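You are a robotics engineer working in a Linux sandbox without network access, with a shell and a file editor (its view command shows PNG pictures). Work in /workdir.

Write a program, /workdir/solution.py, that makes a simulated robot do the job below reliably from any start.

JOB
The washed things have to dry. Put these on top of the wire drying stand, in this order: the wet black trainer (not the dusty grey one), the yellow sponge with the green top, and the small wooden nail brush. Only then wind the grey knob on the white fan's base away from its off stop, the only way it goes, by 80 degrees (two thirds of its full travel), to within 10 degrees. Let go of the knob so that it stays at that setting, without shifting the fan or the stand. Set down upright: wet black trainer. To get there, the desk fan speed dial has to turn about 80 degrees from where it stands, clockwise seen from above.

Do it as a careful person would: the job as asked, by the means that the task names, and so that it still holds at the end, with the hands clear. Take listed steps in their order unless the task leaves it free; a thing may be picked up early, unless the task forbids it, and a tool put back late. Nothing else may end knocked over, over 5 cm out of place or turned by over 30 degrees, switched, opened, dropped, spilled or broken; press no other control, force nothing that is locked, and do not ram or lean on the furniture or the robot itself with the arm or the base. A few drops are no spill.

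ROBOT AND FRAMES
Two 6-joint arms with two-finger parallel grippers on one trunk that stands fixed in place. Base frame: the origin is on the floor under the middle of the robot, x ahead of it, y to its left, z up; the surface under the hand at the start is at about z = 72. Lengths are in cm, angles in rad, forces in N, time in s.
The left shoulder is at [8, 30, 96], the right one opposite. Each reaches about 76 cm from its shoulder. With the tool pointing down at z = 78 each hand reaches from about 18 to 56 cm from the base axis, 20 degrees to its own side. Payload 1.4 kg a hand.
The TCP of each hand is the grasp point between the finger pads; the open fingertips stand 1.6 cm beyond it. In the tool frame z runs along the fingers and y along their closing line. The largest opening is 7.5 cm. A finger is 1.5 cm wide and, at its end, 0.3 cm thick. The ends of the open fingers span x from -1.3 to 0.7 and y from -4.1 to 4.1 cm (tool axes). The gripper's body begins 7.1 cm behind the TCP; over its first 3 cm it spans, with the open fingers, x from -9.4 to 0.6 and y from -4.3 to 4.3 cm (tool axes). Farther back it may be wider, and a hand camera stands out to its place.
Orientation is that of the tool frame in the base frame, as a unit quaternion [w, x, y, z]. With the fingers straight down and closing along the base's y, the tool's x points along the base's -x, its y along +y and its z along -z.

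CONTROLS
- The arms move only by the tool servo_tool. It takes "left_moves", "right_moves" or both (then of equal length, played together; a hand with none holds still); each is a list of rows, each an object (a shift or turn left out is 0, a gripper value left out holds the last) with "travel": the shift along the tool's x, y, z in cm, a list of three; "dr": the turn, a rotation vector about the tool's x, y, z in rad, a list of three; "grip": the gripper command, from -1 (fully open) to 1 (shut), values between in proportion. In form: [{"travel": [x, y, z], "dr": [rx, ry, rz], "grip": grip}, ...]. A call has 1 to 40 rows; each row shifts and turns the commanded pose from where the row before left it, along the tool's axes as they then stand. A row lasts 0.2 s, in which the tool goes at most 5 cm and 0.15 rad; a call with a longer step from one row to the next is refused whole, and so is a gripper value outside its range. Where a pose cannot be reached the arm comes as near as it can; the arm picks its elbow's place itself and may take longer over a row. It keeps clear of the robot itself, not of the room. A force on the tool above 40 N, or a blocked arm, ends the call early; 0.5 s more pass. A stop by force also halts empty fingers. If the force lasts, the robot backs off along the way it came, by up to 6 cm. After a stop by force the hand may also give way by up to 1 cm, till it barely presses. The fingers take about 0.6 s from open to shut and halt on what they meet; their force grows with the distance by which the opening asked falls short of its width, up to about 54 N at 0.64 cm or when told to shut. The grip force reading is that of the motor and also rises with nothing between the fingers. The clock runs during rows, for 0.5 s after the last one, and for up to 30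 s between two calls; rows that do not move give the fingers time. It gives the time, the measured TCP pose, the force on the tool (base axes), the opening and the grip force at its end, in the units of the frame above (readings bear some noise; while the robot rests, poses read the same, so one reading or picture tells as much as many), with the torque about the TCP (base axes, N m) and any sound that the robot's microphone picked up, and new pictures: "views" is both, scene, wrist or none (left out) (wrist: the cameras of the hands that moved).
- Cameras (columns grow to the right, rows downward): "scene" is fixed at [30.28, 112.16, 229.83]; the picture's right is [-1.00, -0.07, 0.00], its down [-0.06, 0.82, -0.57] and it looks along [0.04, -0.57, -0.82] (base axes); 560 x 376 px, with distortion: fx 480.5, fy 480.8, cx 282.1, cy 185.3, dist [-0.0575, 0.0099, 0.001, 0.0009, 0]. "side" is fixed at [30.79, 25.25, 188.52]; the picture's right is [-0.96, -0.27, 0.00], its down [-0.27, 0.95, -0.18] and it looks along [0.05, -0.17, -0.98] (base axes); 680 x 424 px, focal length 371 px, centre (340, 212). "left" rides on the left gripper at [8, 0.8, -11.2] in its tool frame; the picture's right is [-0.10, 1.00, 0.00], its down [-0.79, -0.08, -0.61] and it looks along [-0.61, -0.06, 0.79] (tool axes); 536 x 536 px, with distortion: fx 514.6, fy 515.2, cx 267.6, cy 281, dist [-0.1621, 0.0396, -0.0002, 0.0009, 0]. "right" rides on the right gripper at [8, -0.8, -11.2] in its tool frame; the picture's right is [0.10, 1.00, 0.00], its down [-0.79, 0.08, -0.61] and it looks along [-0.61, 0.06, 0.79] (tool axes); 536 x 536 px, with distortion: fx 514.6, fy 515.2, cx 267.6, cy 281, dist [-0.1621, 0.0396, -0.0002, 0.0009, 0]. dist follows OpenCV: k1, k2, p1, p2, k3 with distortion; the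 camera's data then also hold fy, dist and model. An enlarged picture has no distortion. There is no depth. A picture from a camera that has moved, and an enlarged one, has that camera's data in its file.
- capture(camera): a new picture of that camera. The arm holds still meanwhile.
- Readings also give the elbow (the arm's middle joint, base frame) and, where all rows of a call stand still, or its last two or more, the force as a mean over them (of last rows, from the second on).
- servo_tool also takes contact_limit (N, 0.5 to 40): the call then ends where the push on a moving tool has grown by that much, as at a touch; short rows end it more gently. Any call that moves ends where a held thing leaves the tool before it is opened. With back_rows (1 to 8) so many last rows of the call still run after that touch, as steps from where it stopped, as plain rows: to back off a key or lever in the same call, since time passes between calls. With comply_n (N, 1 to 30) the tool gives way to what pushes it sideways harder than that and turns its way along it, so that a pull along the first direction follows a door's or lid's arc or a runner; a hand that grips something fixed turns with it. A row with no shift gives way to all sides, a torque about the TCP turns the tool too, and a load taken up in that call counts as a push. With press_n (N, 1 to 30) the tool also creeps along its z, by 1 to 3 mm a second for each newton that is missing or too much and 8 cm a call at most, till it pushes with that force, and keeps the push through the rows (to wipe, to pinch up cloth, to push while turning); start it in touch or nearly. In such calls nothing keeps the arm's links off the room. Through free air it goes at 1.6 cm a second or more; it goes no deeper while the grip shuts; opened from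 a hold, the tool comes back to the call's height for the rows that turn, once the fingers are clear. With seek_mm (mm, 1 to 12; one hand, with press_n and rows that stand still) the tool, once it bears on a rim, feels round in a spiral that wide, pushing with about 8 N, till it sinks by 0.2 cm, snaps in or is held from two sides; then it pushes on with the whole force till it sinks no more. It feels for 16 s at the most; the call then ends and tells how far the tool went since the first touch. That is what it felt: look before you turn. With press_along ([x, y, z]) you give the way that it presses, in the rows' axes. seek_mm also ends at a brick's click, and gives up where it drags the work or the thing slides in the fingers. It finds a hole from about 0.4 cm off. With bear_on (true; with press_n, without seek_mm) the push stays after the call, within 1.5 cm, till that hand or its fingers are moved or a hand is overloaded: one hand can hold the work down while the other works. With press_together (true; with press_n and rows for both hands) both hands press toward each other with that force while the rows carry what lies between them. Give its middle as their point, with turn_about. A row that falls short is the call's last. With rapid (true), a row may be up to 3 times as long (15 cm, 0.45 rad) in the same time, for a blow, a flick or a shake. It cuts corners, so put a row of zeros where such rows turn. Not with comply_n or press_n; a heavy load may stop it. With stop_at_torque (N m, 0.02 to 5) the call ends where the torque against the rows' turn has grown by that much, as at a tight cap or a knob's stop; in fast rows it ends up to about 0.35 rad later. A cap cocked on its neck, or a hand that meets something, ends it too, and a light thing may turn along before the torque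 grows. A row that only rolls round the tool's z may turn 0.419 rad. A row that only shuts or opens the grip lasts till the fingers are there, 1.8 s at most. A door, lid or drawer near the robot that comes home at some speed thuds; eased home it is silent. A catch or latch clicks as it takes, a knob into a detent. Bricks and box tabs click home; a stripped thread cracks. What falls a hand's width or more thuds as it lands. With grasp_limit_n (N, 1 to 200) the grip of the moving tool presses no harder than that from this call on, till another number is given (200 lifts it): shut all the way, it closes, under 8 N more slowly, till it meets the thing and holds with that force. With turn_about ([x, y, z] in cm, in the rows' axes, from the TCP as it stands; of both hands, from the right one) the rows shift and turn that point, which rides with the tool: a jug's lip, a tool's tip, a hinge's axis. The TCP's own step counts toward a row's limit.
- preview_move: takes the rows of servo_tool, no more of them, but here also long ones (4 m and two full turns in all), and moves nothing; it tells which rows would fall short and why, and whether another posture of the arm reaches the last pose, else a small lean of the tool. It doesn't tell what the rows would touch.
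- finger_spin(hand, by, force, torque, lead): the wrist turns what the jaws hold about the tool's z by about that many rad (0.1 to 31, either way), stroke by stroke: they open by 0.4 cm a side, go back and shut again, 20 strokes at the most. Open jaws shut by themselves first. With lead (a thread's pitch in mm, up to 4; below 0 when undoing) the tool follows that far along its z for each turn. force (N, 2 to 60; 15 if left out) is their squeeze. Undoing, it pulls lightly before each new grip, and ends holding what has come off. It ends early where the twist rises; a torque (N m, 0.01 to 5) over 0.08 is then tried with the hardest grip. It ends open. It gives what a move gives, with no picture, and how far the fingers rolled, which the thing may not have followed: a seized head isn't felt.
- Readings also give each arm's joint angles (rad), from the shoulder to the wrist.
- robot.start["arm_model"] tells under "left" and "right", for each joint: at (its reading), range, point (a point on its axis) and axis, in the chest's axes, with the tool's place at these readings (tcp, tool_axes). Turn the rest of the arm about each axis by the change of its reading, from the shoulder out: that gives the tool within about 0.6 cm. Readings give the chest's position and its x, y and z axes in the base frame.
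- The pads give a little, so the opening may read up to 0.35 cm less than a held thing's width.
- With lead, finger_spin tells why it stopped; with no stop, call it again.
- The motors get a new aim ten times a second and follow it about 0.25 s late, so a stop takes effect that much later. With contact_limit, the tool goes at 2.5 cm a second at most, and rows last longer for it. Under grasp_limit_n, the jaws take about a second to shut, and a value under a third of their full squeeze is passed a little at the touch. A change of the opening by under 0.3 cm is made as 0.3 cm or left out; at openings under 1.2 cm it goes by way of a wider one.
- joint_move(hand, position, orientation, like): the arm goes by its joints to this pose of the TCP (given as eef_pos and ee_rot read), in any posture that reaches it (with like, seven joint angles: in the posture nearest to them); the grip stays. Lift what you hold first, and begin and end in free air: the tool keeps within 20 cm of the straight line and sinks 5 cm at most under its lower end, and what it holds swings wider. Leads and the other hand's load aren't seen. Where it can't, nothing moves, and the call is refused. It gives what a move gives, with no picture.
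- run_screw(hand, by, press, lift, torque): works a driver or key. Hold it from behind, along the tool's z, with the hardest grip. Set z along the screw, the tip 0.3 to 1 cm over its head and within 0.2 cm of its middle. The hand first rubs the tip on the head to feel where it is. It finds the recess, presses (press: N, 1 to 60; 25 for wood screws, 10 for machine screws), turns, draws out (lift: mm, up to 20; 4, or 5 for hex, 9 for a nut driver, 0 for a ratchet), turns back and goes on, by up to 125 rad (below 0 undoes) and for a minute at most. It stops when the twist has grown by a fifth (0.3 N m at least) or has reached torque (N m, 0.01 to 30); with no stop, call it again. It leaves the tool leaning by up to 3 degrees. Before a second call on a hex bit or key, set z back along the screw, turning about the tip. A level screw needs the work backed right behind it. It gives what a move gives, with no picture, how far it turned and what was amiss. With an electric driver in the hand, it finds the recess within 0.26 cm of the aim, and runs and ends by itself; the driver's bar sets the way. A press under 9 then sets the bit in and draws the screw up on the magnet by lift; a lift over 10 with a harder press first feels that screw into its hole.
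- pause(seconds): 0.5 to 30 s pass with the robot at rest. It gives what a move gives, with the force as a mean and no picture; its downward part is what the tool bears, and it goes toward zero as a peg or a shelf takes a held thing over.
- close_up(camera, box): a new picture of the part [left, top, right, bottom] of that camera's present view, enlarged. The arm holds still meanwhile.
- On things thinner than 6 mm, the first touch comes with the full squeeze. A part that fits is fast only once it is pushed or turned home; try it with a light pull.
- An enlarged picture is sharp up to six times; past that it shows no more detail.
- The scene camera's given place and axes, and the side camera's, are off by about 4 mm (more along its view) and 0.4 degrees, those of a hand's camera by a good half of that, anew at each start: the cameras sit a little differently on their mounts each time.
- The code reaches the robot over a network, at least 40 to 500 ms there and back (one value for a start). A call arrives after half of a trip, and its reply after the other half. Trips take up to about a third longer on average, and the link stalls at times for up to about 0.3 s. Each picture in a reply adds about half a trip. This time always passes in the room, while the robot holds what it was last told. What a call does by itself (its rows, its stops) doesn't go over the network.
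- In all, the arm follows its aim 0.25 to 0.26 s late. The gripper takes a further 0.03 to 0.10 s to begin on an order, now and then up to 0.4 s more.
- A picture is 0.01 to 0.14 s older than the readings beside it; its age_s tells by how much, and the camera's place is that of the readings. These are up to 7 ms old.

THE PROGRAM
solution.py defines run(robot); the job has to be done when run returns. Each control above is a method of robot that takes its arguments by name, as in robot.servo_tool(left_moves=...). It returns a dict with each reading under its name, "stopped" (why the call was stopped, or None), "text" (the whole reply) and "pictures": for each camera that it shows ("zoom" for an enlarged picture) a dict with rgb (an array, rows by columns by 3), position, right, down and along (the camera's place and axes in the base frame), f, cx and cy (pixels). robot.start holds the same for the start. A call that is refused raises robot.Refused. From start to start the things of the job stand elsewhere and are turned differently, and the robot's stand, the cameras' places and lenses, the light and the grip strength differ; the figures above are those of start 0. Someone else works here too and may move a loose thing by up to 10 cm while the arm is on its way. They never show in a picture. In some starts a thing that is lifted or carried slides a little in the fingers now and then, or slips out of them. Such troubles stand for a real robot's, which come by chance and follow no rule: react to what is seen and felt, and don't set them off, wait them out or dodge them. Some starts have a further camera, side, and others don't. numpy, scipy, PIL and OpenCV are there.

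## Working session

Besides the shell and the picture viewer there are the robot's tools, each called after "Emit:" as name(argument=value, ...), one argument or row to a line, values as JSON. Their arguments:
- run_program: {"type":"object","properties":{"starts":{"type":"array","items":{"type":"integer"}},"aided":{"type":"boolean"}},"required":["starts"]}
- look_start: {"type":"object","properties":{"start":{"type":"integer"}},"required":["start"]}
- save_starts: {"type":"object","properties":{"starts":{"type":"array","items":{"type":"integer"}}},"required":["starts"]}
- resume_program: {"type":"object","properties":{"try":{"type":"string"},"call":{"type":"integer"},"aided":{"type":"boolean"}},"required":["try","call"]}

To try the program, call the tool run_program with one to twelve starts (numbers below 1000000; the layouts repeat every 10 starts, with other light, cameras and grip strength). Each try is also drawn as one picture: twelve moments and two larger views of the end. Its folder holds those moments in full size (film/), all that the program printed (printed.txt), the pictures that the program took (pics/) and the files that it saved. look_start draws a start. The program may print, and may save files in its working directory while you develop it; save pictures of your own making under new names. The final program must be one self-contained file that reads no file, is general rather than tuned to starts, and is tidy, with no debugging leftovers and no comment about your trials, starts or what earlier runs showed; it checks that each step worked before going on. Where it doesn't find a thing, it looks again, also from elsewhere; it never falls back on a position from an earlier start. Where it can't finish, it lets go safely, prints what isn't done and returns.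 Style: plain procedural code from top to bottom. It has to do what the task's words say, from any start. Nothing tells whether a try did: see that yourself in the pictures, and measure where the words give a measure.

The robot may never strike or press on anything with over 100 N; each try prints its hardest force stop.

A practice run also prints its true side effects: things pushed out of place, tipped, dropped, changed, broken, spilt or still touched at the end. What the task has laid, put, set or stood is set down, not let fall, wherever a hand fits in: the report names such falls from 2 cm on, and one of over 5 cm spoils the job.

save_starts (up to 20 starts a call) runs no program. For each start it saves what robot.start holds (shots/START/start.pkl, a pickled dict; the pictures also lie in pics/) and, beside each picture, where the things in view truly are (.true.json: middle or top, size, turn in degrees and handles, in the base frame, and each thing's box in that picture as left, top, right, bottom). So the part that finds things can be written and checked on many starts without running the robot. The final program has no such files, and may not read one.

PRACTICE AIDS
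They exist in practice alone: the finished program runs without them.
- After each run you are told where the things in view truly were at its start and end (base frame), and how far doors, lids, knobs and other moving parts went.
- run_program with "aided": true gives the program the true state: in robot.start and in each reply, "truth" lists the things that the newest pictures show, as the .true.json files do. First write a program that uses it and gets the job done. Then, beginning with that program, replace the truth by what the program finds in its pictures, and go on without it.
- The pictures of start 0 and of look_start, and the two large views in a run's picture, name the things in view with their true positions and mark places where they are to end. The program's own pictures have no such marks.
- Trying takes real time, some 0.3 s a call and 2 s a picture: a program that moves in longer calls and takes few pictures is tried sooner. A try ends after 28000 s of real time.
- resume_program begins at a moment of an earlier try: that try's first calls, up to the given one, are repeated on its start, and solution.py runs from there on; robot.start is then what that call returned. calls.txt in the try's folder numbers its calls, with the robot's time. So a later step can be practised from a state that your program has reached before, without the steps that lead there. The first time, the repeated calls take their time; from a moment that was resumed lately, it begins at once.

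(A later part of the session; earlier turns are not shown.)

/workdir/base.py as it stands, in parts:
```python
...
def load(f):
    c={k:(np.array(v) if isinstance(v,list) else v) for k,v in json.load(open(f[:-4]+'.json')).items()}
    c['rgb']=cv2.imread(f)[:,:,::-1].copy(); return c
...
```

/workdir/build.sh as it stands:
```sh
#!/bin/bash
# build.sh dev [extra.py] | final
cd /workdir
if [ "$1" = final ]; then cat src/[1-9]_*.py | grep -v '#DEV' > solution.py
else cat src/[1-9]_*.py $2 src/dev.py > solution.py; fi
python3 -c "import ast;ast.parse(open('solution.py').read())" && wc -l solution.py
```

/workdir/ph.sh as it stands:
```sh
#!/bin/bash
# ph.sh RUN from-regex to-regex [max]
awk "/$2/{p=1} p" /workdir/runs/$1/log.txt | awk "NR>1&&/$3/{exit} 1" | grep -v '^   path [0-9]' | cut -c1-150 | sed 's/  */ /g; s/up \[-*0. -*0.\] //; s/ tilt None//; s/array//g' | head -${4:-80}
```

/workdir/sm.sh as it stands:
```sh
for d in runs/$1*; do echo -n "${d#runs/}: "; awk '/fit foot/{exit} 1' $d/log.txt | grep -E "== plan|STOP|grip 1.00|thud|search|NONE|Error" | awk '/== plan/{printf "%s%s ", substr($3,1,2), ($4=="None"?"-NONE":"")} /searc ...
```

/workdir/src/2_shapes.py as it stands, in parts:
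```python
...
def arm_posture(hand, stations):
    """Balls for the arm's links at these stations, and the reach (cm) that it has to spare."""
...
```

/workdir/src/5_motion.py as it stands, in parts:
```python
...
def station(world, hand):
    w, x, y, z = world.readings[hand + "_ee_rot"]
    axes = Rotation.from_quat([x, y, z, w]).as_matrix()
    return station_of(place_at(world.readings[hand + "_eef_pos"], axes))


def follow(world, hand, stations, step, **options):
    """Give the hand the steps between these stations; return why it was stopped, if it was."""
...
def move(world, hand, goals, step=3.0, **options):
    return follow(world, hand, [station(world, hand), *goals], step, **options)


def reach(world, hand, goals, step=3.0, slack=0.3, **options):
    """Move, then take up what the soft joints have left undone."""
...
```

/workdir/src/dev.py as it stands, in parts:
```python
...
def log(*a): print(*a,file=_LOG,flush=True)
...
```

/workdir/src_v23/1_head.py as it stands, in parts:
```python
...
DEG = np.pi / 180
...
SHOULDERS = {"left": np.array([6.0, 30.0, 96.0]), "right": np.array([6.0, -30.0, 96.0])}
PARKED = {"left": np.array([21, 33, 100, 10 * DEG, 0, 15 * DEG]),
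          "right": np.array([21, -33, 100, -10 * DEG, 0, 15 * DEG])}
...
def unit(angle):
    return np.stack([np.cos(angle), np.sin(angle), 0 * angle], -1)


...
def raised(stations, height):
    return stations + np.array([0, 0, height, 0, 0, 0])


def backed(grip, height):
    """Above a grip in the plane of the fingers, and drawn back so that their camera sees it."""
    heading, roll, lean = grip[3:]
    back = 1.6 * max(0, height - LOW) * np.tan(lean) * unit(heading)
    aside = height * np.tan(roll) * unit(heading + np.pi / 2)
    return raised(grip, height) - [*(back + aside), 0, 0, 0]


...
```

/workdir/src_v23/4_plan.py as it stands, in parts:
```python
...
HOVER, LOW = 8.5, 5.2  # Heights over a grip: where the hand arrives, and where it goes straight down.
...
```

```bash
cd /workdir; ./sm.sh 031; ./ph.sh 031_start104 "== plan sponge" "== plan brush" 110
```

```text
031_start100: sf.87 ss.77 st.75 ss.77 sb.86 tr (1.05) (0.95) sp (5.1) br (3.58) (3.58) |-0.5/0.0|76.6/78.8
031_start101: sf.88 ss.88 st.62 ss.70 sb.65 tr (0.62) (0.62) sp (5.26) br (3.58) (3.55) |2.1/0.0|77.9/78.7
031_start102: sf.79 ss.79 st.52 ss.80 sb.65 tr (1.53) (0.94) sp (5.5) br (3.58) (3.56) |-0.2/0.0|77.5/78.4
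031_start103: sf.77 ss.88 st.71 ss.71 sb.64 tr (0.72) (0.71) sp (5.5) br (3.58) (3.58) |-0.8/0.0|77.3/78.5
031_start104: sf.77 ss.75 st.60 ss.77 sb.80 tr st.62 tr (0.6) (0.6) sp ss.57 sp (2.82) br (3.56) (3.56) |0.1/0.0|77.5/78.5
031_start105: sf.63 ss.77 st.57 ss.64 sb.55 tr (0.93) (0.93) tr sp (5.37) br (3.55) (3.55) br st.29 |-0.1/0.0|77.3/79.2
031_start106: sf.92 ss.84 st.70 ss.69 sb.71 tr (0.65) (0.65) sp (5.35) br STOP (3.73) (3.73) |-1.2/0.0|78.2/79.4
031_start107: sf.88 ss.87 st.67 ss.67 sb.62 tr (0.66) (0.66) sp (5.02) STOP br (3.56) (3.56) |-1.1/0.0|76.7/77.3
031_start108: sf.92 ss.88 st.73 ss.81 sb.69 tr (0.84) (0.84) sp (5.25) br (3.57) (3.57) |-0.4/0.0|78.3/78.7
031_start99: sf.79 ss.86 st.68 ss.56 sb.69 tr (0.68) (0.68) sp (5.43) br (3.55) (3.55) |0.6/0.0|75.7/78.4
== plan sponge ('right', '30.2 -17.4 74.3 103.5 0.0 35.0', '2.3', '->', '55.1 -7.3 87.1 -8.4 0.0 35.0', '13.1')
 167.0 r n1 grip -1.00 21.0 -32.9 99.8 -10.1 0.0 14.9 w 7.5 F [1 1 1] 
 171.8 r n18 30.9 -21.1 83.2 103.0 -0.3 34.6 w 7.5 F [-5 0 0] 
 fit sponge #15 q 0.82 moved 1.8 err [0. 1.2 0.2 3.1]
 174.3 r n6 30.4 -16.5 80.3 107.7 -0.1 35.1 w 7.5 F [-4 -1 1] 
 175.4 r n2 29.9 -15.7 79.7 107.4 0.0 35.1 w 7.5 F [ 0 -1 0] 
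 fit sponge #16 q 0.80 moved 0.3 err [0. 1.3 0.2 4.4]
 176.9 r n1 grip -1.00 29.9 -15.7 79.7 107.4 0.0 35.1 w 7.5 F [ 1 -1 1] 
 177.9 r n1 29.8 -15.6 79.0 108.0 0.3 35.0 w 7.5 F [ 0 -1 2] 
 179.0 r n1 30.0 -15.6 78.3 108.8 -0.0 35.1 w 7.5 F [-2 -1 2] 
 fit sponge #17 q 0.72 moved 0.2 err [-0.1 1.3 -0. 3.5]
 fit open fingers #17 q 0.15 up [-11. 31.] moved 1.1 
 centre off -0.32
 183.1 r n1 30.0 -15.7 77.8 108.8 0.4 35.1 w 7.5 F [-3 -1 0] 
 184.0 r n1 30.5 -15.5 77.7 108.7 -0.0 35.1 w 7.5 F [-1 0 0] 
 184.9 r n1 30.8 -15.3 77.4 108.9 -1.1 35.1 w 7.5 F [0 0 1] 
 truth sponge [28.6, -14.2, 74.2] 
 186.3 r n2 30.0 -15.6 75.9 108.3 0.6 35.0 w 7.5 F [ 0 -1 2] 
 truth sponge [28.1, -14.4, 74.6] 
 187.5 r n2 29.7 -15.7 74.8 108.3 1.4 34.9 w 7.5 F [-2 -1 2] 
 truth sponge [28.0, -14.5, 74.7] 
 188.6 r n1 29.8 -15.6 74.5 108.2 1.3 34.9 w 7.5 F [-3 -1 5] 
 fit sponge #18 q 0.13 moved 2.0 err [-0.6 2.8 -1.1 3.8]
 truth sponge [27.7, -14.7, 75.4] 
 190.0 r n1 29.6 -15.7 74.5 108.2 1.7 34.9 w 7.5 F [ 0 0 -1] 
 truth sponge [28.0, -14.3, 75.5] 
 191.2 r n2 30.8 -15.3 75.5 108.7 -0.9 34.9 w 7.5 F [ 0 0 -3] 
 truth sponge [27.1, -14.8, 75.3] 
 192.3 r n2 29.9 -15.6 75.9 108.6 1.1 34.9 w 7.5 F [ 0 0 -2] 
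 truth sponge [27.2, -14.7, 75.3] 
 193.3 r n1 30.0 -15.5 76.5 108.0 0.6 34.9 w 7.5 F [ 4 0 -3] 
 truth sponge [27.0, -14.8, 75.3] 
 194.4 r n2 29.5 -15.7 77.5 108.3 1.8 34.9 w 7.5 F [-2 0 -1] 
 196.5 r n7 31.0 -18.9 82.9 108.0 1.7 35.2 w 7.5 F [ 0 1 -2] 
 201.6 r n19 21.0 -33.3 99.9 -9.1 0.1 15.9 w 7.5 F [2 1 1] 
 search sponge #20 q 0.57 (([ 28.8, -14.4, 75. ]), ([-0.9, -0.5, 0. ])) err [1.8 0.4 1.3 0.5]
== plan sponge ('right', '27.3 -15.1 76.5 117.4 0.0 35.0', '3.9', '->', '56.2 -9.1 89.3 -18.4 0.0 35.0', '14.9')
 217.7 r n1 grip -1.00 21.0 -33.3 100.0 -9.4 0.0 16.0 w 7.5 F [ 1 1 -1] 
 223.0 r n20 29.3 -18.5 85.2 116.3 -0.3 34.6 w 7.5 F [1 0 0] 
 fit sponge #21 q 0.64 up [-49. -30.] moved 1.5 err [1.4 1.5 2.1 4.2]
 225.7 r n5 27.4 -14.6 83.5 121.5 -0.5 34.8 w 7.5 F [ 1 -1 1] 
 226.8 r n2 27.2 -14.2 82.6 121.2 0.3 35.1 w 7.5 F [ 0 -1 1] 
 fit sponge #22 q 0.54 up [-47. -33.] moved 0.5 err [1.2 1.9 2.1 8.1]
 228.7 r n1 grip -0.55 27.1 -14.1 82.6 121.2 0.3 35.1 w 5.8 F [ 0 -1 2] 
 230.1 r n3 26.6 -13.8 81.7 124.2 0.7 35.6 w 5.8 F [-2 -3 1] 
 231.0 r n1 26.8 -13.8 81.3 125.4 0.2 35.1 w 5.8 F [-3 0 1] 
 232.1 r n1 27.2 -13.6 81.0 125.2 -0.7 34.8 w 5.8 F [4 0 0] 
 233.1 r n1 26.9 -13.9 80.5 125.1 -0.1 34.9 w 5.8 F [-2 0 2] 
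 234.0 r n1 27.0 -13.9 80.0 125.0 -0.2 34.9 w 5.8 F [-2 1 3] 
 235.2 r n2 26.8 -13.9 78.8 125.0 0.1 34.9 w 5.8 F [0 0 1] 
 236.4 r n2 27.0 -13.9 77.7 125.0 -0.1 34.9 w 5.8 F [0 1 3] 
 237.4 r n1 26.9 -13.8 77.2 124.9 -0.2 34.9 w 5.8 F [ 0 -1 2] 
 truth sponge [26.9, -14.9, 75.3] 
 240.3 r n1 grip 1.00 26.9 -13.9 77.1 124.9 -0.1 34.8 w 2.82 F [-1 0 0] 
 truth sponge [26.6, -15.0, 80.1] 
 242.2 r n6 26.7 -14.0 82.0 124.9 1.2 35.2 w 2.52 F [ 0 0 -3] 
 truth sponge [56.4, -9.2, 92.9] 
 251.3 r n33 56.3 -8.9 95.1 -18.1 1.2 35.5 w 2.52 F [-10 -6 -3] 
 truth sponge [56.3, -9.5, 92.0] 
 252.5 r n2 56.2 -9.1 94.1 -18.4 -0.4 34.8 w 2.52 F [-11 -7 -3] 
 truth sponge [56.3, -9.5, 91.9] 
 fit stand #24 q 0.75 moved 0.2 err [ 0.2 -0.3 0. -0.3] tilt 0
 truth wet trainer [57.2, 5.4, 90.3] -19.0 0 
 truth sponge [56.3, -9.6, 87.9] 
 258.2 r n20 PRESS 56.4 -9.2 89.9 -18.7 -0.4 35.4 w 2.52 F [5 2 5] 
 truth sponge [56.4, -9.6, 87.9] 
 260.5 r n8 PRESS 56.6 -9.1 89.7 -18.8 -0.1 35.7 w 2.52 F [5 3 5] 
 truth sponge [56.3, -9.5, 88.1] 
 261.7 r n1 grip -0.25 56.2 -9.3 88.9 -18.8 -0.7 35.1 w 4.72 F [2 0 2] 
 262.6 r n1 56.1 -9.3 89.1 -18.7 -0.8 35.1 w 4.72 F [-5 -3 -1] 
 264.0 r n2 56.3 -9.2 90.3 -18.8 -0.4 35.1 w 4.72 F [-12 -7 -2] 
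 265.0 r n1 56.3 -9.2 90.4 -18.7 -0.3 35.2 w 4.72 F [3 2 0] 
 265.9 r n1 56.1 -9.2 90.4 -18.7 -0.8 34.8 w 4.72 F [-4 -3 -1] 
 267.0 r n2 56.4 -9.2 92.6 -18.8 -0.2 35.3 w 4.72 F [-7 -4 -2] 
 269.2 r n7 52.9 -8.0 96.5 -18.7 -1.4 34.8 w 4.72 F [7 4 2] 
 clings? q 0.65 rise -0.0
 fit sponge #26 q 0.61 up [24. 52.] moved 1.7 err [ 0.5 -1.3 1.3 2.2]
 274.3 r n15 21.0 -32.8 100.5 -10.5 -0.2 15.9 w 4.72 F [ 0 2 -1] 
 fit sponge #28 q 0.52 up [31. 48.] moved 2.1 err [-1. -1.8 1.3 -6.1]
```

View /workdir/runs/031_start104/film.png

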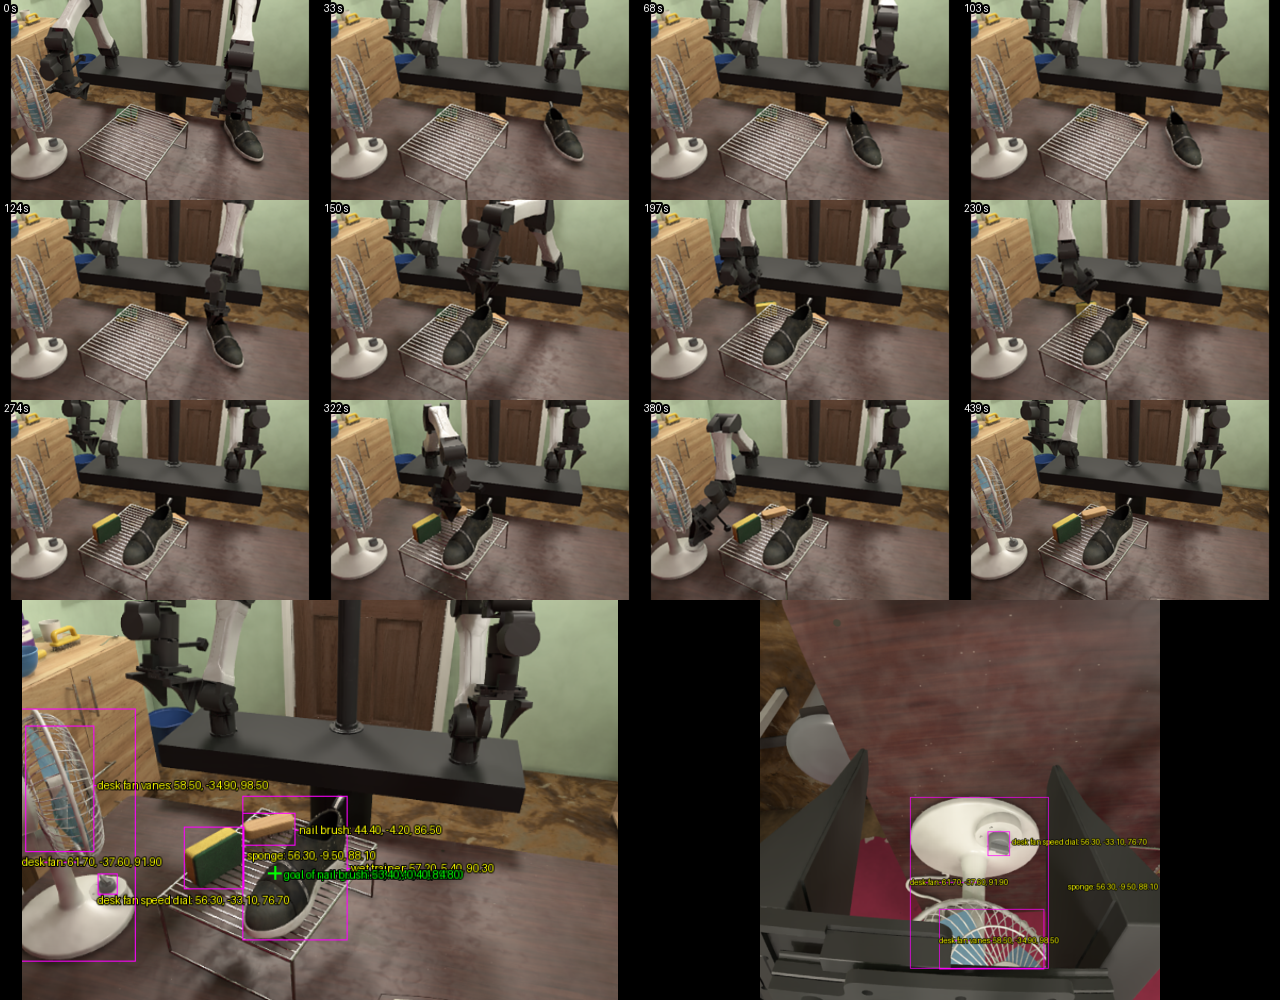

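```bash
cd /workdir && cat > t27.py <<'E'
import re,glob,sys,numpy as np
for d in sorted(sum([glob.glob('runs/%s*/log.txt'%a) for a in sys.argv[1:]],[])):
    L=open(d).read().split('\n')
    for i,l in enumerate(L):
        if 'centre off' in l:
            off=float(l.split()[-1])
            rows=[]
            j=i
            while len(rows)<2:
                j-=1
                m=re.match(r'\s*\S+ ([lr]) n\d+\s+(\S+) (\S+) (\S+) (\S+) (\S+) (\S+) w',L[j])
                if m: rows.insert(0,[float(x) for x in m.groups()[1:]]); h=m.group(1)
            j=i; tr=[]
            while len(rows)<8:
                j+=1
                if 'truth sponge' in L[j]: tr.append((len(rows),L[j].split('[')[1].split(']')[0]))
                m=re.match(r'\s*\S+ ([lr]) n\d+\s+(\S+) (\S+) (\S+) (\S+) (\S+) (\S+) w',L[j])
                if m: rows.append([float(x) for x in m.groups()[1:]])
            R=np.array(rows); hd=np.radians(R[-1,3]); ac=np.array([-np.sin(hd),np.cos(hd)])
            sh=np.array([6,30 if h=='l' else -30]); w=R[-1,:2]-np.array([np.cos(hd),np.sin(hd)])*(16.6*np.sin(np.radians(R[-1,5]))-4.4*np.cos(np.radians(R[-1,5])))-sh
            rel=(R[-1,3]-np.degrees(np.arctan2(w[1],w[0]))+180)%360-180
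            lat=(R[:,:2]-R[1,:2])@ac
            print(d[5:17],h,'rel %4.0f off %5.2f'%(rel,off),'lat',' '.join('%5.2f'%x for x in lat),'z',' '.join('%.1f'%x for x in R[:,2]),tr[:2])
E
python3 t27.py 025 031; python3 - <<'E'
import json
for t in json.load(open('/workdir/shots/4/pics/000_side.true.json')) if True else []:
    if isinstance(t,dict) and t.get('name')=='sponge': print(t)
E
```

```text
025_start80/ r rel    2 off -0.12 lat -0.09  0.00  0.29  0.42  0.44  0.31  0.41  0.30 z 78.5 78.0 78.8 79.0 78.4 76.6 75.2 74.8 []
025_start80/ r rel   -5 off -0.12 lat  0.12  0.00  0.12  0.25  0.20  0.37 19.65 20.31 z 79.0 78.4 76.6 75.2 74.8 79.5 92.6 92.0 [(5, '38.2, -32.9, 73.6'), (5, '37.8, -32.8, 78.0')]
025_start94/ r rel   92 off -0.26 lat -0.41  0.00  0.57  0.57  0.13  0.35  0.35  0.22 z 78.8 77.8 78.7 78.6 78.2 76.4 75.0 74.8 []
025_start94/ r rel  -47 off -0.22 lat -0.31  0.00 -0.16 -0.16 -0.03 -0.37 16.05 16.14 z 78.6 78.2 76.4 75.0 74.8 79.5 92.8 92.0 [(5, '29.2, -14.0, 73.6'), (5, '28.6, -14.2, 77.9')]
025_start96/ r rel   68 off  0.15 lat -0.10  0.00 -0.13 -0.51 -0.79 -0.41 -0.32 -0.67 z 78.3 77.5 78.5 78.4 77.9 78.5 78.3 77.7 []
025_start96/ r rel   68 off  0.16 lat  0.28  0.00  0.38  0.47  0.13  0.70  0.51  0.13 z 78.4 77.9 78.5 78.3 77.7 78.5 78.3 77.7 []
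025_start96/ r rel   68 off  0.12 lat  0.35  0.00  0.57  0.38  0.00  0.35  0.09  0.44 z 78.3 77.7 78.5 78.3 77.7 76.1 74.9 74.3 []
025_start98/ r rel   35 off  0.24 lat -0.14  0.00  0.08 -0.42 -0.66  0.02 -0.18 -0.64 z 78.0 77.5 78.2 78.3 77.8 78.1 78.2 78.0 []
025_start98/ r rel   36 off  0.24 lat  0.24  0.00  0.69  0.49  0.02  0.31  0.43  0.26 z 78.3 77.8 78.1 78.2 78.0 78.4 78.3 77.6 []
025_start98/ r rel   35 off  0.26 lat  0.47  0.00  0.28  0.41  0.24  0.30  0.43  0.41 z 78.2 78.0 78.4 78.3 77.6 76.0 74.7 74.2 []
031_start100 r rel    1 off  0.16 lat -0.09  0.00 -0.02 -0.13 -0.03 -0.03  0.09  0.07 z 79.8 79.2 78.7 78.2 77.8 76.6 75.4 75.1 []
031_start101 r rel  -17 off  0.11 lat  0.11  0.00  0.13  0.13  0.12  0.21  0.21  0.21 z 80.0 79.1 78.5 78.1 77.8 76.6 75.4 75.1 []
031_start102 r rel   -4 off  0.17 lat  0.10  0.00  0.00  0.04  0.27  0.14  0.30  0.21 z 79.3 78.2 77.8 77.1 77.1 76.2 74.6 74.3 []
031_start103 r rel  -67 off  0.11 lat -0.07  0.00  0.07  0.14  0.00  0.06  0.07  0.07 z 79.1 78.6 78.1 77.8 77.3 76.2 74.9 74.7 []
031_start104 r rel   89 off -0.32 lat  0.19  0.00  0.03 -0.51 -0.85  0.00  0.32  0.19 z 79.0 78.3 77.8 77.7 77.4 75.9 74.8 74.5 [(5, '28.6, -14.2, 74.2'), (6, '28.1, -14.4, 74.6')]
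031_start105 r rel   43 off -0.37 lat -0.28  0.00 -0.35 -0.35 -0.57 -0.43 -0.35 -0.14 z 79.5 78.6 78.1 78.0 77.4 76.1 75.0 74.6 []
031_start106 r rel   74 off -0.35 lat  0.10  0.00  0.10 -0.54 -0.70 -0.19  0.00 -0.48 z 78.9 78.6 77.7 77.8 77.4 76.0 74.8 74.5 []
031_start107 r rel  -24 off  0.46 lat  0.18  0.00  0.28  0.51  0.38  0.43  0.64  0.61 z 79.8 79.1 78.4 78.1 77.5 76.6 75.4 75.0 []
031_start108 r rel   35 off  0.18 lat -0.02  0.00  0.14  0.20  0.26  0.02  0.14  0.26 z 79.4 78.9 78.5 78.1 77.5 76.6 75.2 74.9 []
031_start99/ r rel   91 off -0.24 lat  0.04  0.00  0.00 -0.27 -0.36 -0.22 -0.09 -0.18 z 78.5 78.1 77.5 77.0 76.8 75.6 74.2 74.0 []
```

```bash
cd /workdir && export OMP_NUM_THREADS=1; cat dv.py | head -50; python3 - <<'E'
import pickle
R=pickle.load(open('/workdir/runs/031_start104/rec.pkl','rb'))
for i in (15,18,19,21,28,len(R)-1): print(i,R[i]['T']['sponge'])
E
```

```text
# offline vision harness
import sys,time,json,pickle,glob
exec(''.join(open('src/'+f).read() for f in('1_head.py','2_shapes.py','3_vision.py','4_plan.py')))
from sheet import sheet
def station(world,hand):
    w,x,y,z=world.readings[hand+'_ee_rot']
    return station_of(place_at(world.readings[hand+'_eef_pos'],Rotation.from_quat([x,y,z,w]).as_matrix()))
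KEY={'trainer':'wet trainer','brush':'nail brush','stand':'wire drying stand','sponge':'sponge','fan':'desk fan speed dial'}
def truth_file(i):
    T={}
    for c in ('scene','side'):
        for t in json.load(open(f'shots/{i}/pics/000_{c}.true.json'))['things']:
            if 'centre' in t: T[t['name']]=t
    return T
def true_place(T,n):
    if n=='foot': n='fan'
    if n=='knob': F=true_place(T,'fan'); return F@place_at(KNOB,turn(-UP*T[KEY['fan']]['now']*DEG))
    t=T[KEY[n]]
    if n=='sponge': c=np.array(t['corners'])[:,:2]; D=(c[:,None]-c).reshape(-1,2); d=np.linalg.norm(D,axis=1); yaw=bearing(D[abs(d-9).argmin()]) if abs(d-9).min()<abs(d-6).min()+.1 else bearing(D[abs(d-6).argmin()])+np.pi/2; z=t['top_z']-3.2
    elif n=='fan': yaw=(T['desk fan']['yaw']+90)*DEG; z=72
    else: yaw=t['yaw']*DEG; z=t['foot_top_z'][0]
    return place_at(np.array([*t['centre'][:2],z])+6*unit(yaw)*(n=='fan'),turn(UP*yaw))
def err(n,P,Q):
    if P is None: return np.array([99,99,99,99.])
    return np.r_[(P-Q)[:3,3],wrap(bearing(P[:3,0])-bearing(Q[:3,0]),2*np.pi if n in('trainer','fan','foot','knob') else np.pi)/DEG]
def show(view,name,place,txt='',grades=None):
    im=np.clip(view.rgb[:,:,::-1]*1.2,0,255).astype(np.uint8); im[~view.valid]//=2
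    g=grades or [c for c in dict(MODELS[name])]; G=np.zeros_like(im)
    for k,c in enumerate(g[-3:]): G[...,k]=(view.grades[1+COLOURS.index(c)].clip(-1,1)*view.valid+1)*127
    if place is not None:
        L=paint(view,name,place); e=cv2.morphologyEx(L,cv2.MORPH_GRADIENT,np.ones((2,2),np.uint8))>0; im[e]=(0,255,0)
    im=np.hstack([im,G]); cv2.putText(im,txt,(2,12),0,.42,(0,255,255)); return im
def records(run):
    R=pickle.load(open((glob.glob(f'runs/{run}/rec.pkl') or glob.glob(f'runs/{run}*/rec.pkl'))[0],'rb'))
    for e in R:
        e['pic']['rgb']=cv2.imdecode(e['pic']['jpg'],1); e['w']=SimpleNamespace(readings=e['r'],places=dict(e['places']),held=e['held'] and SimpleNamespace(**e['held']))
    return R
15 {'name': 'sponge', 'centre': [29.0, -14.1, 73.6], 'corners': [[33.0, -17.7, 72.3], [30.8, -9.0, 72.3], [25.0, -10.5, 73.7], [27.2, -19.2, 74.9]], 'top_z': 75.2}
18 {'name': 'sponge', 'centre': [28.0, -14.5, 74.7], 'corners': [[32.3, -18.0, 74.9], [30.0, -9.3, 75.4], [23.7, -11.0, 74.6], [26.0, -19.5, 73.9]], 'top_z': 77.8}
19 {'name': 'sponge', 'centre': [27.0, -14.8, 75.3], 'corners': [[30.5, -18.3, 73.3], [26.3, -10.0, 73.4], [23.5, -11.3, 77.2], [27.8, -19.7, 77.1]], 'top_z': 78.5}
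21 {'name': 'sponge', 'centre': [27.0, -14.8, 75.3], 'corners': [[30.5, -18.3, 73.3], [26.3, -10.0, 73.4], [23.5, -11.3, 77.2], [27.8, -19.7, 77.1]], 'top_z': 78.5}
28 {'name': 'sponge', 'centre': [56.3, -9.5, 88.1], 'corners': [[61.2, -10.3, 90.0], [52.9, -6.0, 89.9], [51.5, -8.8, 86.1], [59.7, -13.0, 86.3]], 'top_z': 91.3}
50 {'name': 'sponge', 'centre': [56.3, -9.5, 88.1], 'corners': [[61.2, -10.3, 90.0], [52.9, -6.0, 89.9], [51.5, -8.8, 86.1], [59.7, -13.0, 86.3]], 'top_z': 91.3}
```

```bash
cd /workdir && ls runs/031_start104 runs/031_start104/film | head -40; ls runs | wc -l; for d in runs/0[1-3]*/log.txt; do n=$(grep -c "left the" $d); t=$(grep -c thud $d); if [ $n -gt 0 -o $t -gt 0 ]; then echo "$d left $n thud $t: $(grep -E 'truth (nail brush|wet trainer)' $d | awk '$2=="nail"{b=$NF} $2=="wet"{w=$NF} END{print "brush tilt",b,"trainer tilt",w}') $(grep 'truth sponge' $d | tail -1 | sed 's/.*truth//')"; fi; done
```

```text
runs/031_start104:
calls.txt
film
film.png
fits.jpg
log.txt
pics
printed.txt
rec.pkl
solution.py

runs/031_start104/film:
00_0s.png
01_33s.png
02_68s.png
03_103s.png
04_124s.png
05_150s.png
06_197s.png
07_230s.png
08_274s.png
09_322s.png
10_380s.png
11_439s.png
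137
runs/013_start13/log.txt left 1 thud 0: brush tilt 0 trainer tilt 0  sponge [62.9, -3.1, 86.4]   
runs/013_start16/log.txt left 1 thud 0: brush tilt 0 trainer tilt 0  sponge [51.8, -3.8, 86.4]   
runs/014_start42/log.txt left 4 thud 0: brush tilt 0 trainer tilt 0  sponge [63.4, -2.3, 86.4]   
runs/014_start49/log.txt left 3 thud 0: brush tilt 0 trainer tilt 0  sponge [55.3, -3.0, 86.4]   
runs/015_start42/log.txt left 1 thud 0: brush tilt  trainer tilt  
runs/023_start71/log.txt left 2 thud 0: brush tilt 180 trainer tilt 0  sponge [54.2, -5.9, 86.4]   
runs/023_start84/log.txt left 1 thud 0: brush tilt 0 trainer tilt 0  sponge [56.9, -6.6, 86.4]   
```

```bash
cd /workdir && export OMP_NUM_THREADS=1; cat ov.py; python3 ov.py 031_start104:16:sponge 031_start104:17:sponge 031_start104:18:sponge 031_start100:13:sponge 2>&1 | tail -5; grep -n "fit sponge" runs/031_start100/log.txt
```

```text
# ov.py run:idx:name ... -> wrist pictures with the true model outline
exec(open('dv.py').read())
ims=[]; C={}
for a in sys.argv[1:]:
    run,i,n=(a.split(':')+[''])[:3]; R=C.setdefault(run,None) or records(run); C[run]=R; e=R[int(i)]; p=e['pic']; im=np.clip(p['rgb'][:,:,::-1]*1.3,0,255).astype(np.uint8)
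    if n and n in e['places']:
        for _,part in MODELS[n]: cv2.polylines(im,[cv2.convexHull(project(p,apply(e['places'][n],part)).astype(np.int32))],True,(0,255,0),1)
    im=cv2.resize(im,(400,400*im.shape[0]//im.shape[1])); cv2.putText(im,a,(3,14),0,.5,(0,255,255)); ims.append(im)
sheet(ims,'v/a.png',min(4,len(ims)),400,400)
59:   fit sponge #10 q 0.89 up [0. 0.] moved 1.5 err [-1.1 -0.5  0.8  4.3] tilt None
62:   fit sponge #11 q 0.86 up [0. 0.] moved 0.3 err [-0.9 -0.6  0.8  3.8] tilt None
66:   fit sponge #12 q 0.82 up [0. 0.] moved 0.7 err [-0.5 -0.5  0.3  5.1] tilt None
75:   fit sponge #13 q 0.66 up [0. 0.] moved 1.1 err [-0.4 -0.1  0.1  3.8] tilt None
97:   fit sponge #17 q 0.67 up [-0.  0.] moved 1.6 err [ 0.9  0.2 -0.   3.2] tilt None
100:   fit sponge #19 q 0.80 up [-0.  0.] moved 1.3 err [-0.1 -0.1 -0.  -1.2] tilt None
147:   fit sponge #30 q 0.80 up [-0.  0.] moved 0.0 err [-0.1 -0.1 -0.  -1.3] tilt None
```

View /workdir/v/a.png

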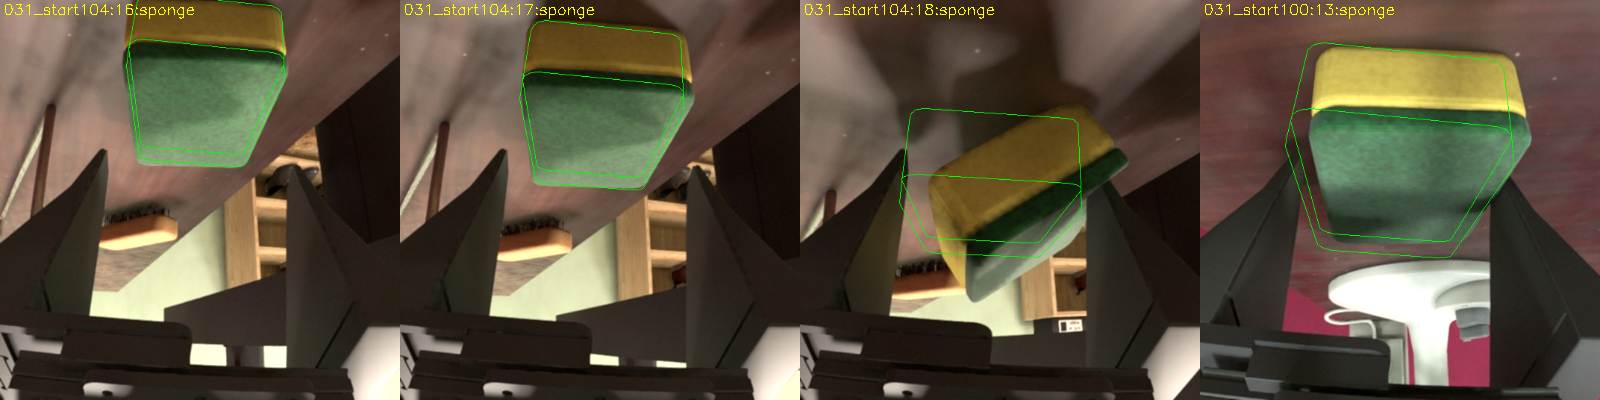

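```bash
cd /workdir && tail -3 runs/023_start71/calls.txt | cut -c1-200; cat runs/023_start71/printed.txt | tail -3; grep -n -E "left the|truth nail" runs/023_start71/log.txt | cut -c1-170; cat > x_idle.py <<'E'
def run(robot):
    robot.pause(seconds=1)
E
./build.sh dev x_idle.py
```

```text
194 398.0 s capture
195 398.1 s close_up
196 408.0 s servo_tool
Done: trainer, sponge and brush are on the stand, and the knob is set.
99:      truth nail brush [38.2, 10.6, 73.7] 117.0 0 
102:      truth nail brush [37.6, 11.1, 73.7] 113.0 0 
103: 170.4 l n6  35.6 10.4 79.4 -61.6 14.3 26.9 w 0.0 F [-1  0  0] STOP stopped in row 6 (left hand): the held thing left the tool; the commanded p 
127:      truth nail brush [37.0, 11.3, 77.9] 113.0 2 
129:      truth nail brush [37.5, 11.2, 79.0] 113.0 0 
132:      truth nail brush [42.0, 19.2, 73.7] 121.0 180 
133: 217.2 l n21  37.9 9.6 87.4 -57.2 0.4 28.0 w 0.06 F [-1  0  0] STOP stopped in row 5 (left hand): the held thing left the tool; the commanded p 
175:      truth nail brush [43.3, 19.3, 73.7] 123.0 180 
177:      truth nail brush [43.3, 19.2, 73.7] 123.0 180 
179:      truth nail brush [40.8, 19.1, 76.4] 123.0 175 
181:      truth nail brush [41.7, 19.0, 77.8] 123.0 177 
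184:      truth nail brush [55.7, 3.0, 91.2] 152.0 174 
186:      truth nail brush [56.0, 2.8, 90.3] 152.0 174 
188:      truth nail brush [56.0, 2.8, 90.4] 152.0 174 
190:      truth nail brush [57.1, 2.3, 86.7] 152.0 177 
192:      truth nail brush [57.1, 2.3, 86.5] 154.0 180 
1391 solution.py
```

Emit:
resume_program(
  try="023_start71",
  call=196,
  aided=true,
)

```text
start 71: the program ran to its end; ended at 410 s after 1 calls; force stops 0; side effects: nail brush tipped; picture: runs/032_start71/film.png
truly, at the start (base frame, cm): wet trainer middle [33.0, 32.4, 77.5], turned -66.0 degrees; wire drying stand top [58.2, 3.7, 84.8], turned -93.0 degrees; sponge middle [34.2, -17.0, 73.6]; nail brush middle [38.3, 10.6, 73.7], turned 118.0 degrees; desk fan speed dial middle [61.3, -28.2, 76.7], turned to 0.0 degrees (shut 0.0, open 120.0); desk fan vanes middle [63.5, -30.0, 98.5], turned to -0.6 degrees (shut 0.0, open 180.0); desk fan middle [66.7, -32.6, 91.9], turned -129.0 degrees; wire drying stand middle [58.2, 3.7, 78.4], turned -93.0 degrees
truly, at the end (base frame, cm): wet trainer middle [57.8, 11.7, 90.3], turned -25.0 degrees; wire drying stand top [58.2, 3.7, 84.8], turned -93.0 degrees; sponge middle [54.2, -5.9, 86.4]; nail brush middle [57.1, 2.3, 86.5], turned 154.0 degrees; desk fan speed dial middle [61.3, -28.1, 76.7], turned to 79.4 degrees (shut 0.0, open 120.0); desk fan vanes middle [63.5, -30.0, 98.5], turned to 96589.5 degrees (shut 0.0, open 180.0)
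truly, parts that move: desk fan speed dial turns from 0 (shut) to 120 (open) degrees: 0 at the start, 0 to 79.4 on the way, 79.4 at the end; desk fan vanes turns from 0 (shut) to 180 (open) degrees: -0.6 at the start, -0.6 to 96589.5 on the way, 96589.5 at the end
```

```bash
cd /workdir && cat > x_lat.py <<'E'
def run(robot):
    world = SimpleNamespace(robot=robot, readings=robot.start, places={}, held=None, handled=set(), failed={hand: [] for hand in SHOULDERS})
    for hand in PARKED:
        move(world, hand, [raised(station(world, hand), 7), PARKED[hand]])
    hand='right'
    for x,y,hd,lean in [(30,-15,108,35),(29,-14,70,28),(30,-16,35,14),(32,-15,-30,14),(31,-18,-60,21),(28,-17,120,21),(33,-19,85,35)]:
        target=np.array([x,y,74.3,hd*DEG,0,lean*DEG]); across=unit(hd*DEG+np.pi/2)
        if arm_posture(hand,target[None])[1]<.5: print('skip',x,y,hd); continue
        reach(world,hand,[raised(target,14),raised(target,HOVER)])
        lat=lambda t:(station(world,hand)-t)[:3]@across
        for side in (1,-1,0):
            aside=np.r_[1.2*side*across,0,0,0]; out=[]
            move(world,hand,[raised(target,HOVER),raised(target,LOW)],1.0)
            t=target.copy()
            for k in range(4):
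                if k==2: t[:3]+=0.3*across*(side or 1)*(1 if hd%20 else -1)
                move(world,hand,[raised(t,5.9)+aside,raised(t,5.9),raised(t,2.9)],1.0); out.append(lat(t))
            z=station(world,hand)[2]-t[2]; o2=[]
            for h in (2.9,1.9,.9): follow(world,hand,[raised(t,h),raised(t,h-1)],.8); o2.append(lat(t))
            print(x,y,hd,lean,'side',side,np.round(out,2),'z %.1f'%z,np.round(o2,2),'z %.1f'%(station(world,hand)[2]-t[2]))
        move(world,hand,[raised(target,14)])
E
./build.sh dev x_lat.py
```

```text
1410 solution.py
```

Emit:
run_program(
  starts=[100],
  aided=true,
)

```text
start 100: the program ran to its end; ended at 427 s after 190 calls; force stops 0; side effects: none; picture: runs/033_start100/film.png
truly, at the start (base frame, cm): wet trainer middle [39.6, 39.9, 77.5], turned -78.0 degrees; wire drying stand top [57.4, 5.8, 84.8], turned -154.0 degrees; sponge middle [38.1, -32.7, 73.6]; nail brush middle [31.5, 12.0, 73.7], turned 63.0 degrees; desk fan speed dial middle [61.3, -28.2, 76.7], turned to 0.0 degrees (shut 0.0, open 120.0); desk fan vanes middle [63.5, -30.0, 98.5], turned to -0.6 degrees (shut 0.0, open 180.0); desk fan middle [66.7, -32.6, 91.9], turned -129.0 degrees; wire drying stand middle [57.4, 5.8, 78.4], turned -154.0 degrees
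truly, at the end (base frame, cm): wet trainer middle [39.6, 39.9, 77.5], turned -78.0 degrees; wire drying stand top [57.4, 5.8, 84.8], turned -154.0 degrees; sponge middle [38.1, -32.7, 73.6]; nail brush middle [31.5, 12.0, 73.7], turned 63.0 degrees; desk fan speed dial middle [61.3, -28.2, 76.7], turned to 0.0 degrees (shut 0.0, open 120.0); desk fan vanes middle [63.5, -30.0, 98.5], turned to -0.6 degrees (shut 0.0, open 180.0); wire drying stand middle [57.4, 5.8, 78.4], turned -154.0 degrees; desk fan middle [66.7, -32.6, 91.9], turned -129.0 degrees
truly, parts that move: desk fan speed dial turns from 0 (shut) to 120 (open) degrees: 0 at the start, 0 to 0 on the way, 0 at the end; desk fan vanes turns from 0 (shut) to 180 (open) degrees: -0.6 at the start, -0.6 to -0.6 on the way, -0.6 at the end
30 -15 108 35 side 1 [ 0.05 -0.04  0.06 -0.06] z 2.9 [-0.04 -0.06  0.1 ] z -0.1
30 -15 108 35 side -1 [ 0.07  0.03 -0.   -0.04] z 2.9 [0.07 0.02 0.01] z -0.1
30 -15 108 35 side 0 [ 0.01  0.06 -0.04  0.04] z 3.0 [0.07 0.02 0.09] z -0.1
29 -14 70 28 side 1 [-0.01  0.1  -0.12 -0.02] z 2.9 [ 0.03  0.01 -0.  ] z -0.0
29 -14 70 28 side -1 [-0.01  0.05  0.02 -0.03] z 2.9 [-0.02 -0.05  0.01] z -0.2
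29 -14 70 28 side 0 [0.03 0.02 0.05 0.01] z 2.9 [0.01 0.05 0.07] z -0.1
30 -16 35 14 side 1 [-0.2  -0.01  0.07 -0.01] z 2.8 [-0.04 -0.02  0.03] z -0.2
30 -16 35 14 side -1 [-0.08 -0.02  0.02  0.01] z 2.9 [0.08 0.06 0.06] z -0.1
30 -16 35 14 side 0 [ 0.06  0.02 -0.2   0.16] z 2.9 [0.17 0.13 0.19] z -0.1
32 -15 -30 14 side 1 [ 0.02  0.03 -0.02 -0.1 ] z 2.9 [-0.08 -0.06 -0.  ] z -0.2
32 -15 -30 14 side -1 [-0.04 -0.03 -0.11  0.  ] z 2.9 [0.07 0.18 0.06] z -0.1
32 -15 -30 14 side 0 [ 0.03  0.02  0.03 -0.04] z 2.9 [-0.01 -0.03 -0.03] z -0.1
31 -18 -60 21 side 1 [ 0.08 -0.03  0.02 -0.01] z 2.9 [ 0.01 -0.02 -0.03] z -0.1
31 -18 -60 21 side -1 [ 0.02 -0.02  0.02 -0.06] z 2.9 [-0.01  0.02 -0.02] z -0.1
31 -18 -60 21 side 0 [-0.04  0.14 -0.03 -0.09] z 2.8 [ 0.02 -0.07 -0.14] z -0.2
28 -17 120 21 side 1 [-0.04  0.07  0.02 -0.05] z 2.9 [-0.08 -0.03 -0.08] z -0.1
28 -17 120 21 side -1 [ 0.02 -0.07  0.02  0.03] z 2.9 [0.09 0.05 0.05] z -0.2
28 -17 120 21 side 0 [-0.03  0.03 -0.04  0.04] z 2.9 [0.1  0.08 0.11] z -0.1
33 -19 85 35 side 1 [-0.01  0.11 -0.05  0.09] z 3.0 [ 0.08  0.   -0.01] z 0.0
33 -19 85 35 side -1 [-0.09 -0.01  0.08 -0.  ] z 2.9 [-0.04 -0.04 -0.06] z -0.2
33 -19 85 35 side 0 [ 0.03  0.14 -0.02 -0.04] z 3.0 [ 0.02 -0.09 -0.02] z -0.1
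```

```bash
cd /workdir && python3 - <<'E'
s=open('x_lat.py').read()
i=s.index("        for side in")
s=s[:i]+'''        for var in 'ABC':
            aside=np.r_[(var=='B')*.9*across,0,0,0]; out=[]
            reach(world,hand,[backed(target,HOVER)],slack=.8)
            t=target.copy(); t[:3]+=np.random.default_rng(hd+100).uniform(-1,1)*across
            move(world,hand,[backed(t,LOW)],1.0)
            for k in range(4):
                if k in (0,2): t[:3]+=0.3*across*(1 if (hd//5+k//2)%2 else -1)
                move(world,hand,([backed(t,6.5)+aside] if var!='C' else [])+[backed(t,LOW),backed(t,3.3)],1.0); out.append(lat(t))
            z=station(world,hand)[2]-t[2]; o2=[]
            for h in (3.3,1.65): follow(world,hand,[raised(t,h),raised(t,h-1.65)],.8); o2.append(lat(t))
            print(x,y,hd,lean,var,np.round(out,2),'z %.1f'%z,np.round(o2,2),'z %.1f'%(station(world,hand)[2]-t[2]))
        move(world,hand,[raised(target,14)])
'''
open('x_lat.py','w').write(s)
E
./build.sh dev x_lat.py
```

```text
1411 solution.py
```

Emit:
run_program(
  starts=[110],
  aided=true,
)

```text
start 110: the program ran to its end; ended at 332 s after 202 calls; force stops 0; side effects: none; picture: runs/034_start110/film.png
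truly, at the start (base frame, cm): wet trainer middle [39.6, 39.9, 77.5], turned -78.0 degrees; wire drying stand top [57.4, 5.8, 84.8], turned -154.0 degrees; sponge middle [38.1, -32.7, 73.6]; nail brush middle [31.5, 12.0, 73.7], turned 63.0 degrees; desk fan speed dial middle [61.3, -28.2, 76.7], turned to 0.0 degrees (shut 0.0, open 120.0); desk fan vanes middle [63.5, -30.0, 98.5], turned to -0.6 degrees (shut 0.0, open 180.0); desk fan middle [66.7, -32.6, 91.9], turned -129.0 degrees; wire drying stand middle [57.4, 5.8, 78.4], turned -154.0 degrees
truly, at the end (base frame, cm): wet trainer middle [39.6, 39.9, 77.5], turned -78.0 degrees; wire drying stand top [57.4, 5.8, 84.8], turned -154.0 degrees; sponge middle [38.1, -32.7, 73.6]; nail brush middle [31.5, 12.0, 73.7], turned 63.0 degrees; desk fan speed dial middle [61.3, -28.2, 76.7], turned to 0.0 degrees (shut 0.0, open 120.0); desk fan vanes middle [63.5, -30.0, 98.5], turned to -0.6 degrees (shut 0.0, open 180.0); wire drying stand middle [57.4, 5.8, 78.4], turned -154.0 degrees; desk fan middle [66.7, -32.6, 91.9], turned -129.0 degrees
truly, parts that move: desk fan speed dial turns from 0 (shut) to 120 (open) degrees: 0 at the start, 0 to 0 on the way, 0 at the end; desk fan vanes turns from 0 (shut) to 180 (open) degrees: -0.6 at the start, -0.6 to -0.6 on the way, -0.6 at the end
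30 -15 108 35 A [ 0.04 -0.    0.13 -0.04] z 3.4 [-0.09  0.04] z 0.0
30 -15 108 35 B [-0.2   0.1  -0.08 -0.03] z 3.2 [0.05 0.08] z -0.0
30 -15 108 35 C [ 0.07 -0.04 -0.02 -0.01] z 3.2 [0.17 0.21] z -0.0
29 -14 70 28 A [-0.04  0.02 -0.09  0.14] z 3.4 [0.09 0.09] z -0.0
29 -14 70 28 B [-0.32 -0.02 -0.03  0.08] z 3.2 [0.08 0.14] z -0.2
29 -14 70 28 C [-0.33  0.04 -0.22  0.26] z 3.2 [0.32 0.29] z -0.1
30 -16 35 14 A [-0.15  0.    0.14 -0.05] z 3.3 [-0. -0.] z 0.0
30 -16 35 14 B [ 0.12  0.08 -0.23  0.05] z 3.3 [0.08 0.06] z 0.1
30 -16 35 14 C [ 0.09  0.11  0.19 -0.02] z 3.4 [ 0.01 -0.06] z 0.1
32 -15 -30 14 A [-0.04 -0.02 -0.07  0.19] z 3.2 [0.18 0.1 ] z 0.0
32 -15 -30 14 B [ 0.03 -0.11  0.14 -0.03] z 3.1 [-0.01 -0.02] z -0.1
32 -15 -30 14 C [-0.06 -0.04 -0.    0.04] z 3.4 [-0.07 -0.06] z -0.0
31 -18 -60 21 A [-0.04  0.02 -0.08 -0.02] z 3.3 [0.04 0.04] z 0.0
31 -18 -60 21 B [ 0.12 -0.04 -0.07 -0.02] z 3.4 [0.05 0.02] z 0.1
31 -18 -60 21 C [ 0.01  0.11  0.01 -0.07] z 3.3 [-0.05 -0.17] z 0.0
28 -17 120 21 A [ 0.01 -0.01  0.18 -0.23] z 3.3 [-0.13  0.03] z -0.1
28 -17 120 21 B [ 0.13 -0.11  0.12 -0.06] z 3.1 [-0.08 -0.04] z -0.1
28 -17 120 21 C [-0.03  0.07 -0.14 -0.  ] z 3.3 [0.11 0.19] z 0.0
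33 -19 85 35 A [ 0.01  0.04 -0.04 -0.01] z 3.3 [0.02 0.13] z -0.1
33 -19 85 35 B [-0.04 -0.03  0.02 -0.09] z 3.3 [0.03 0.09] z -0.1
33 -19 85 35 C [ 0.11 -0.12  0.06  0.09] z 3.4 [0.18 0.13] z 0.0
```

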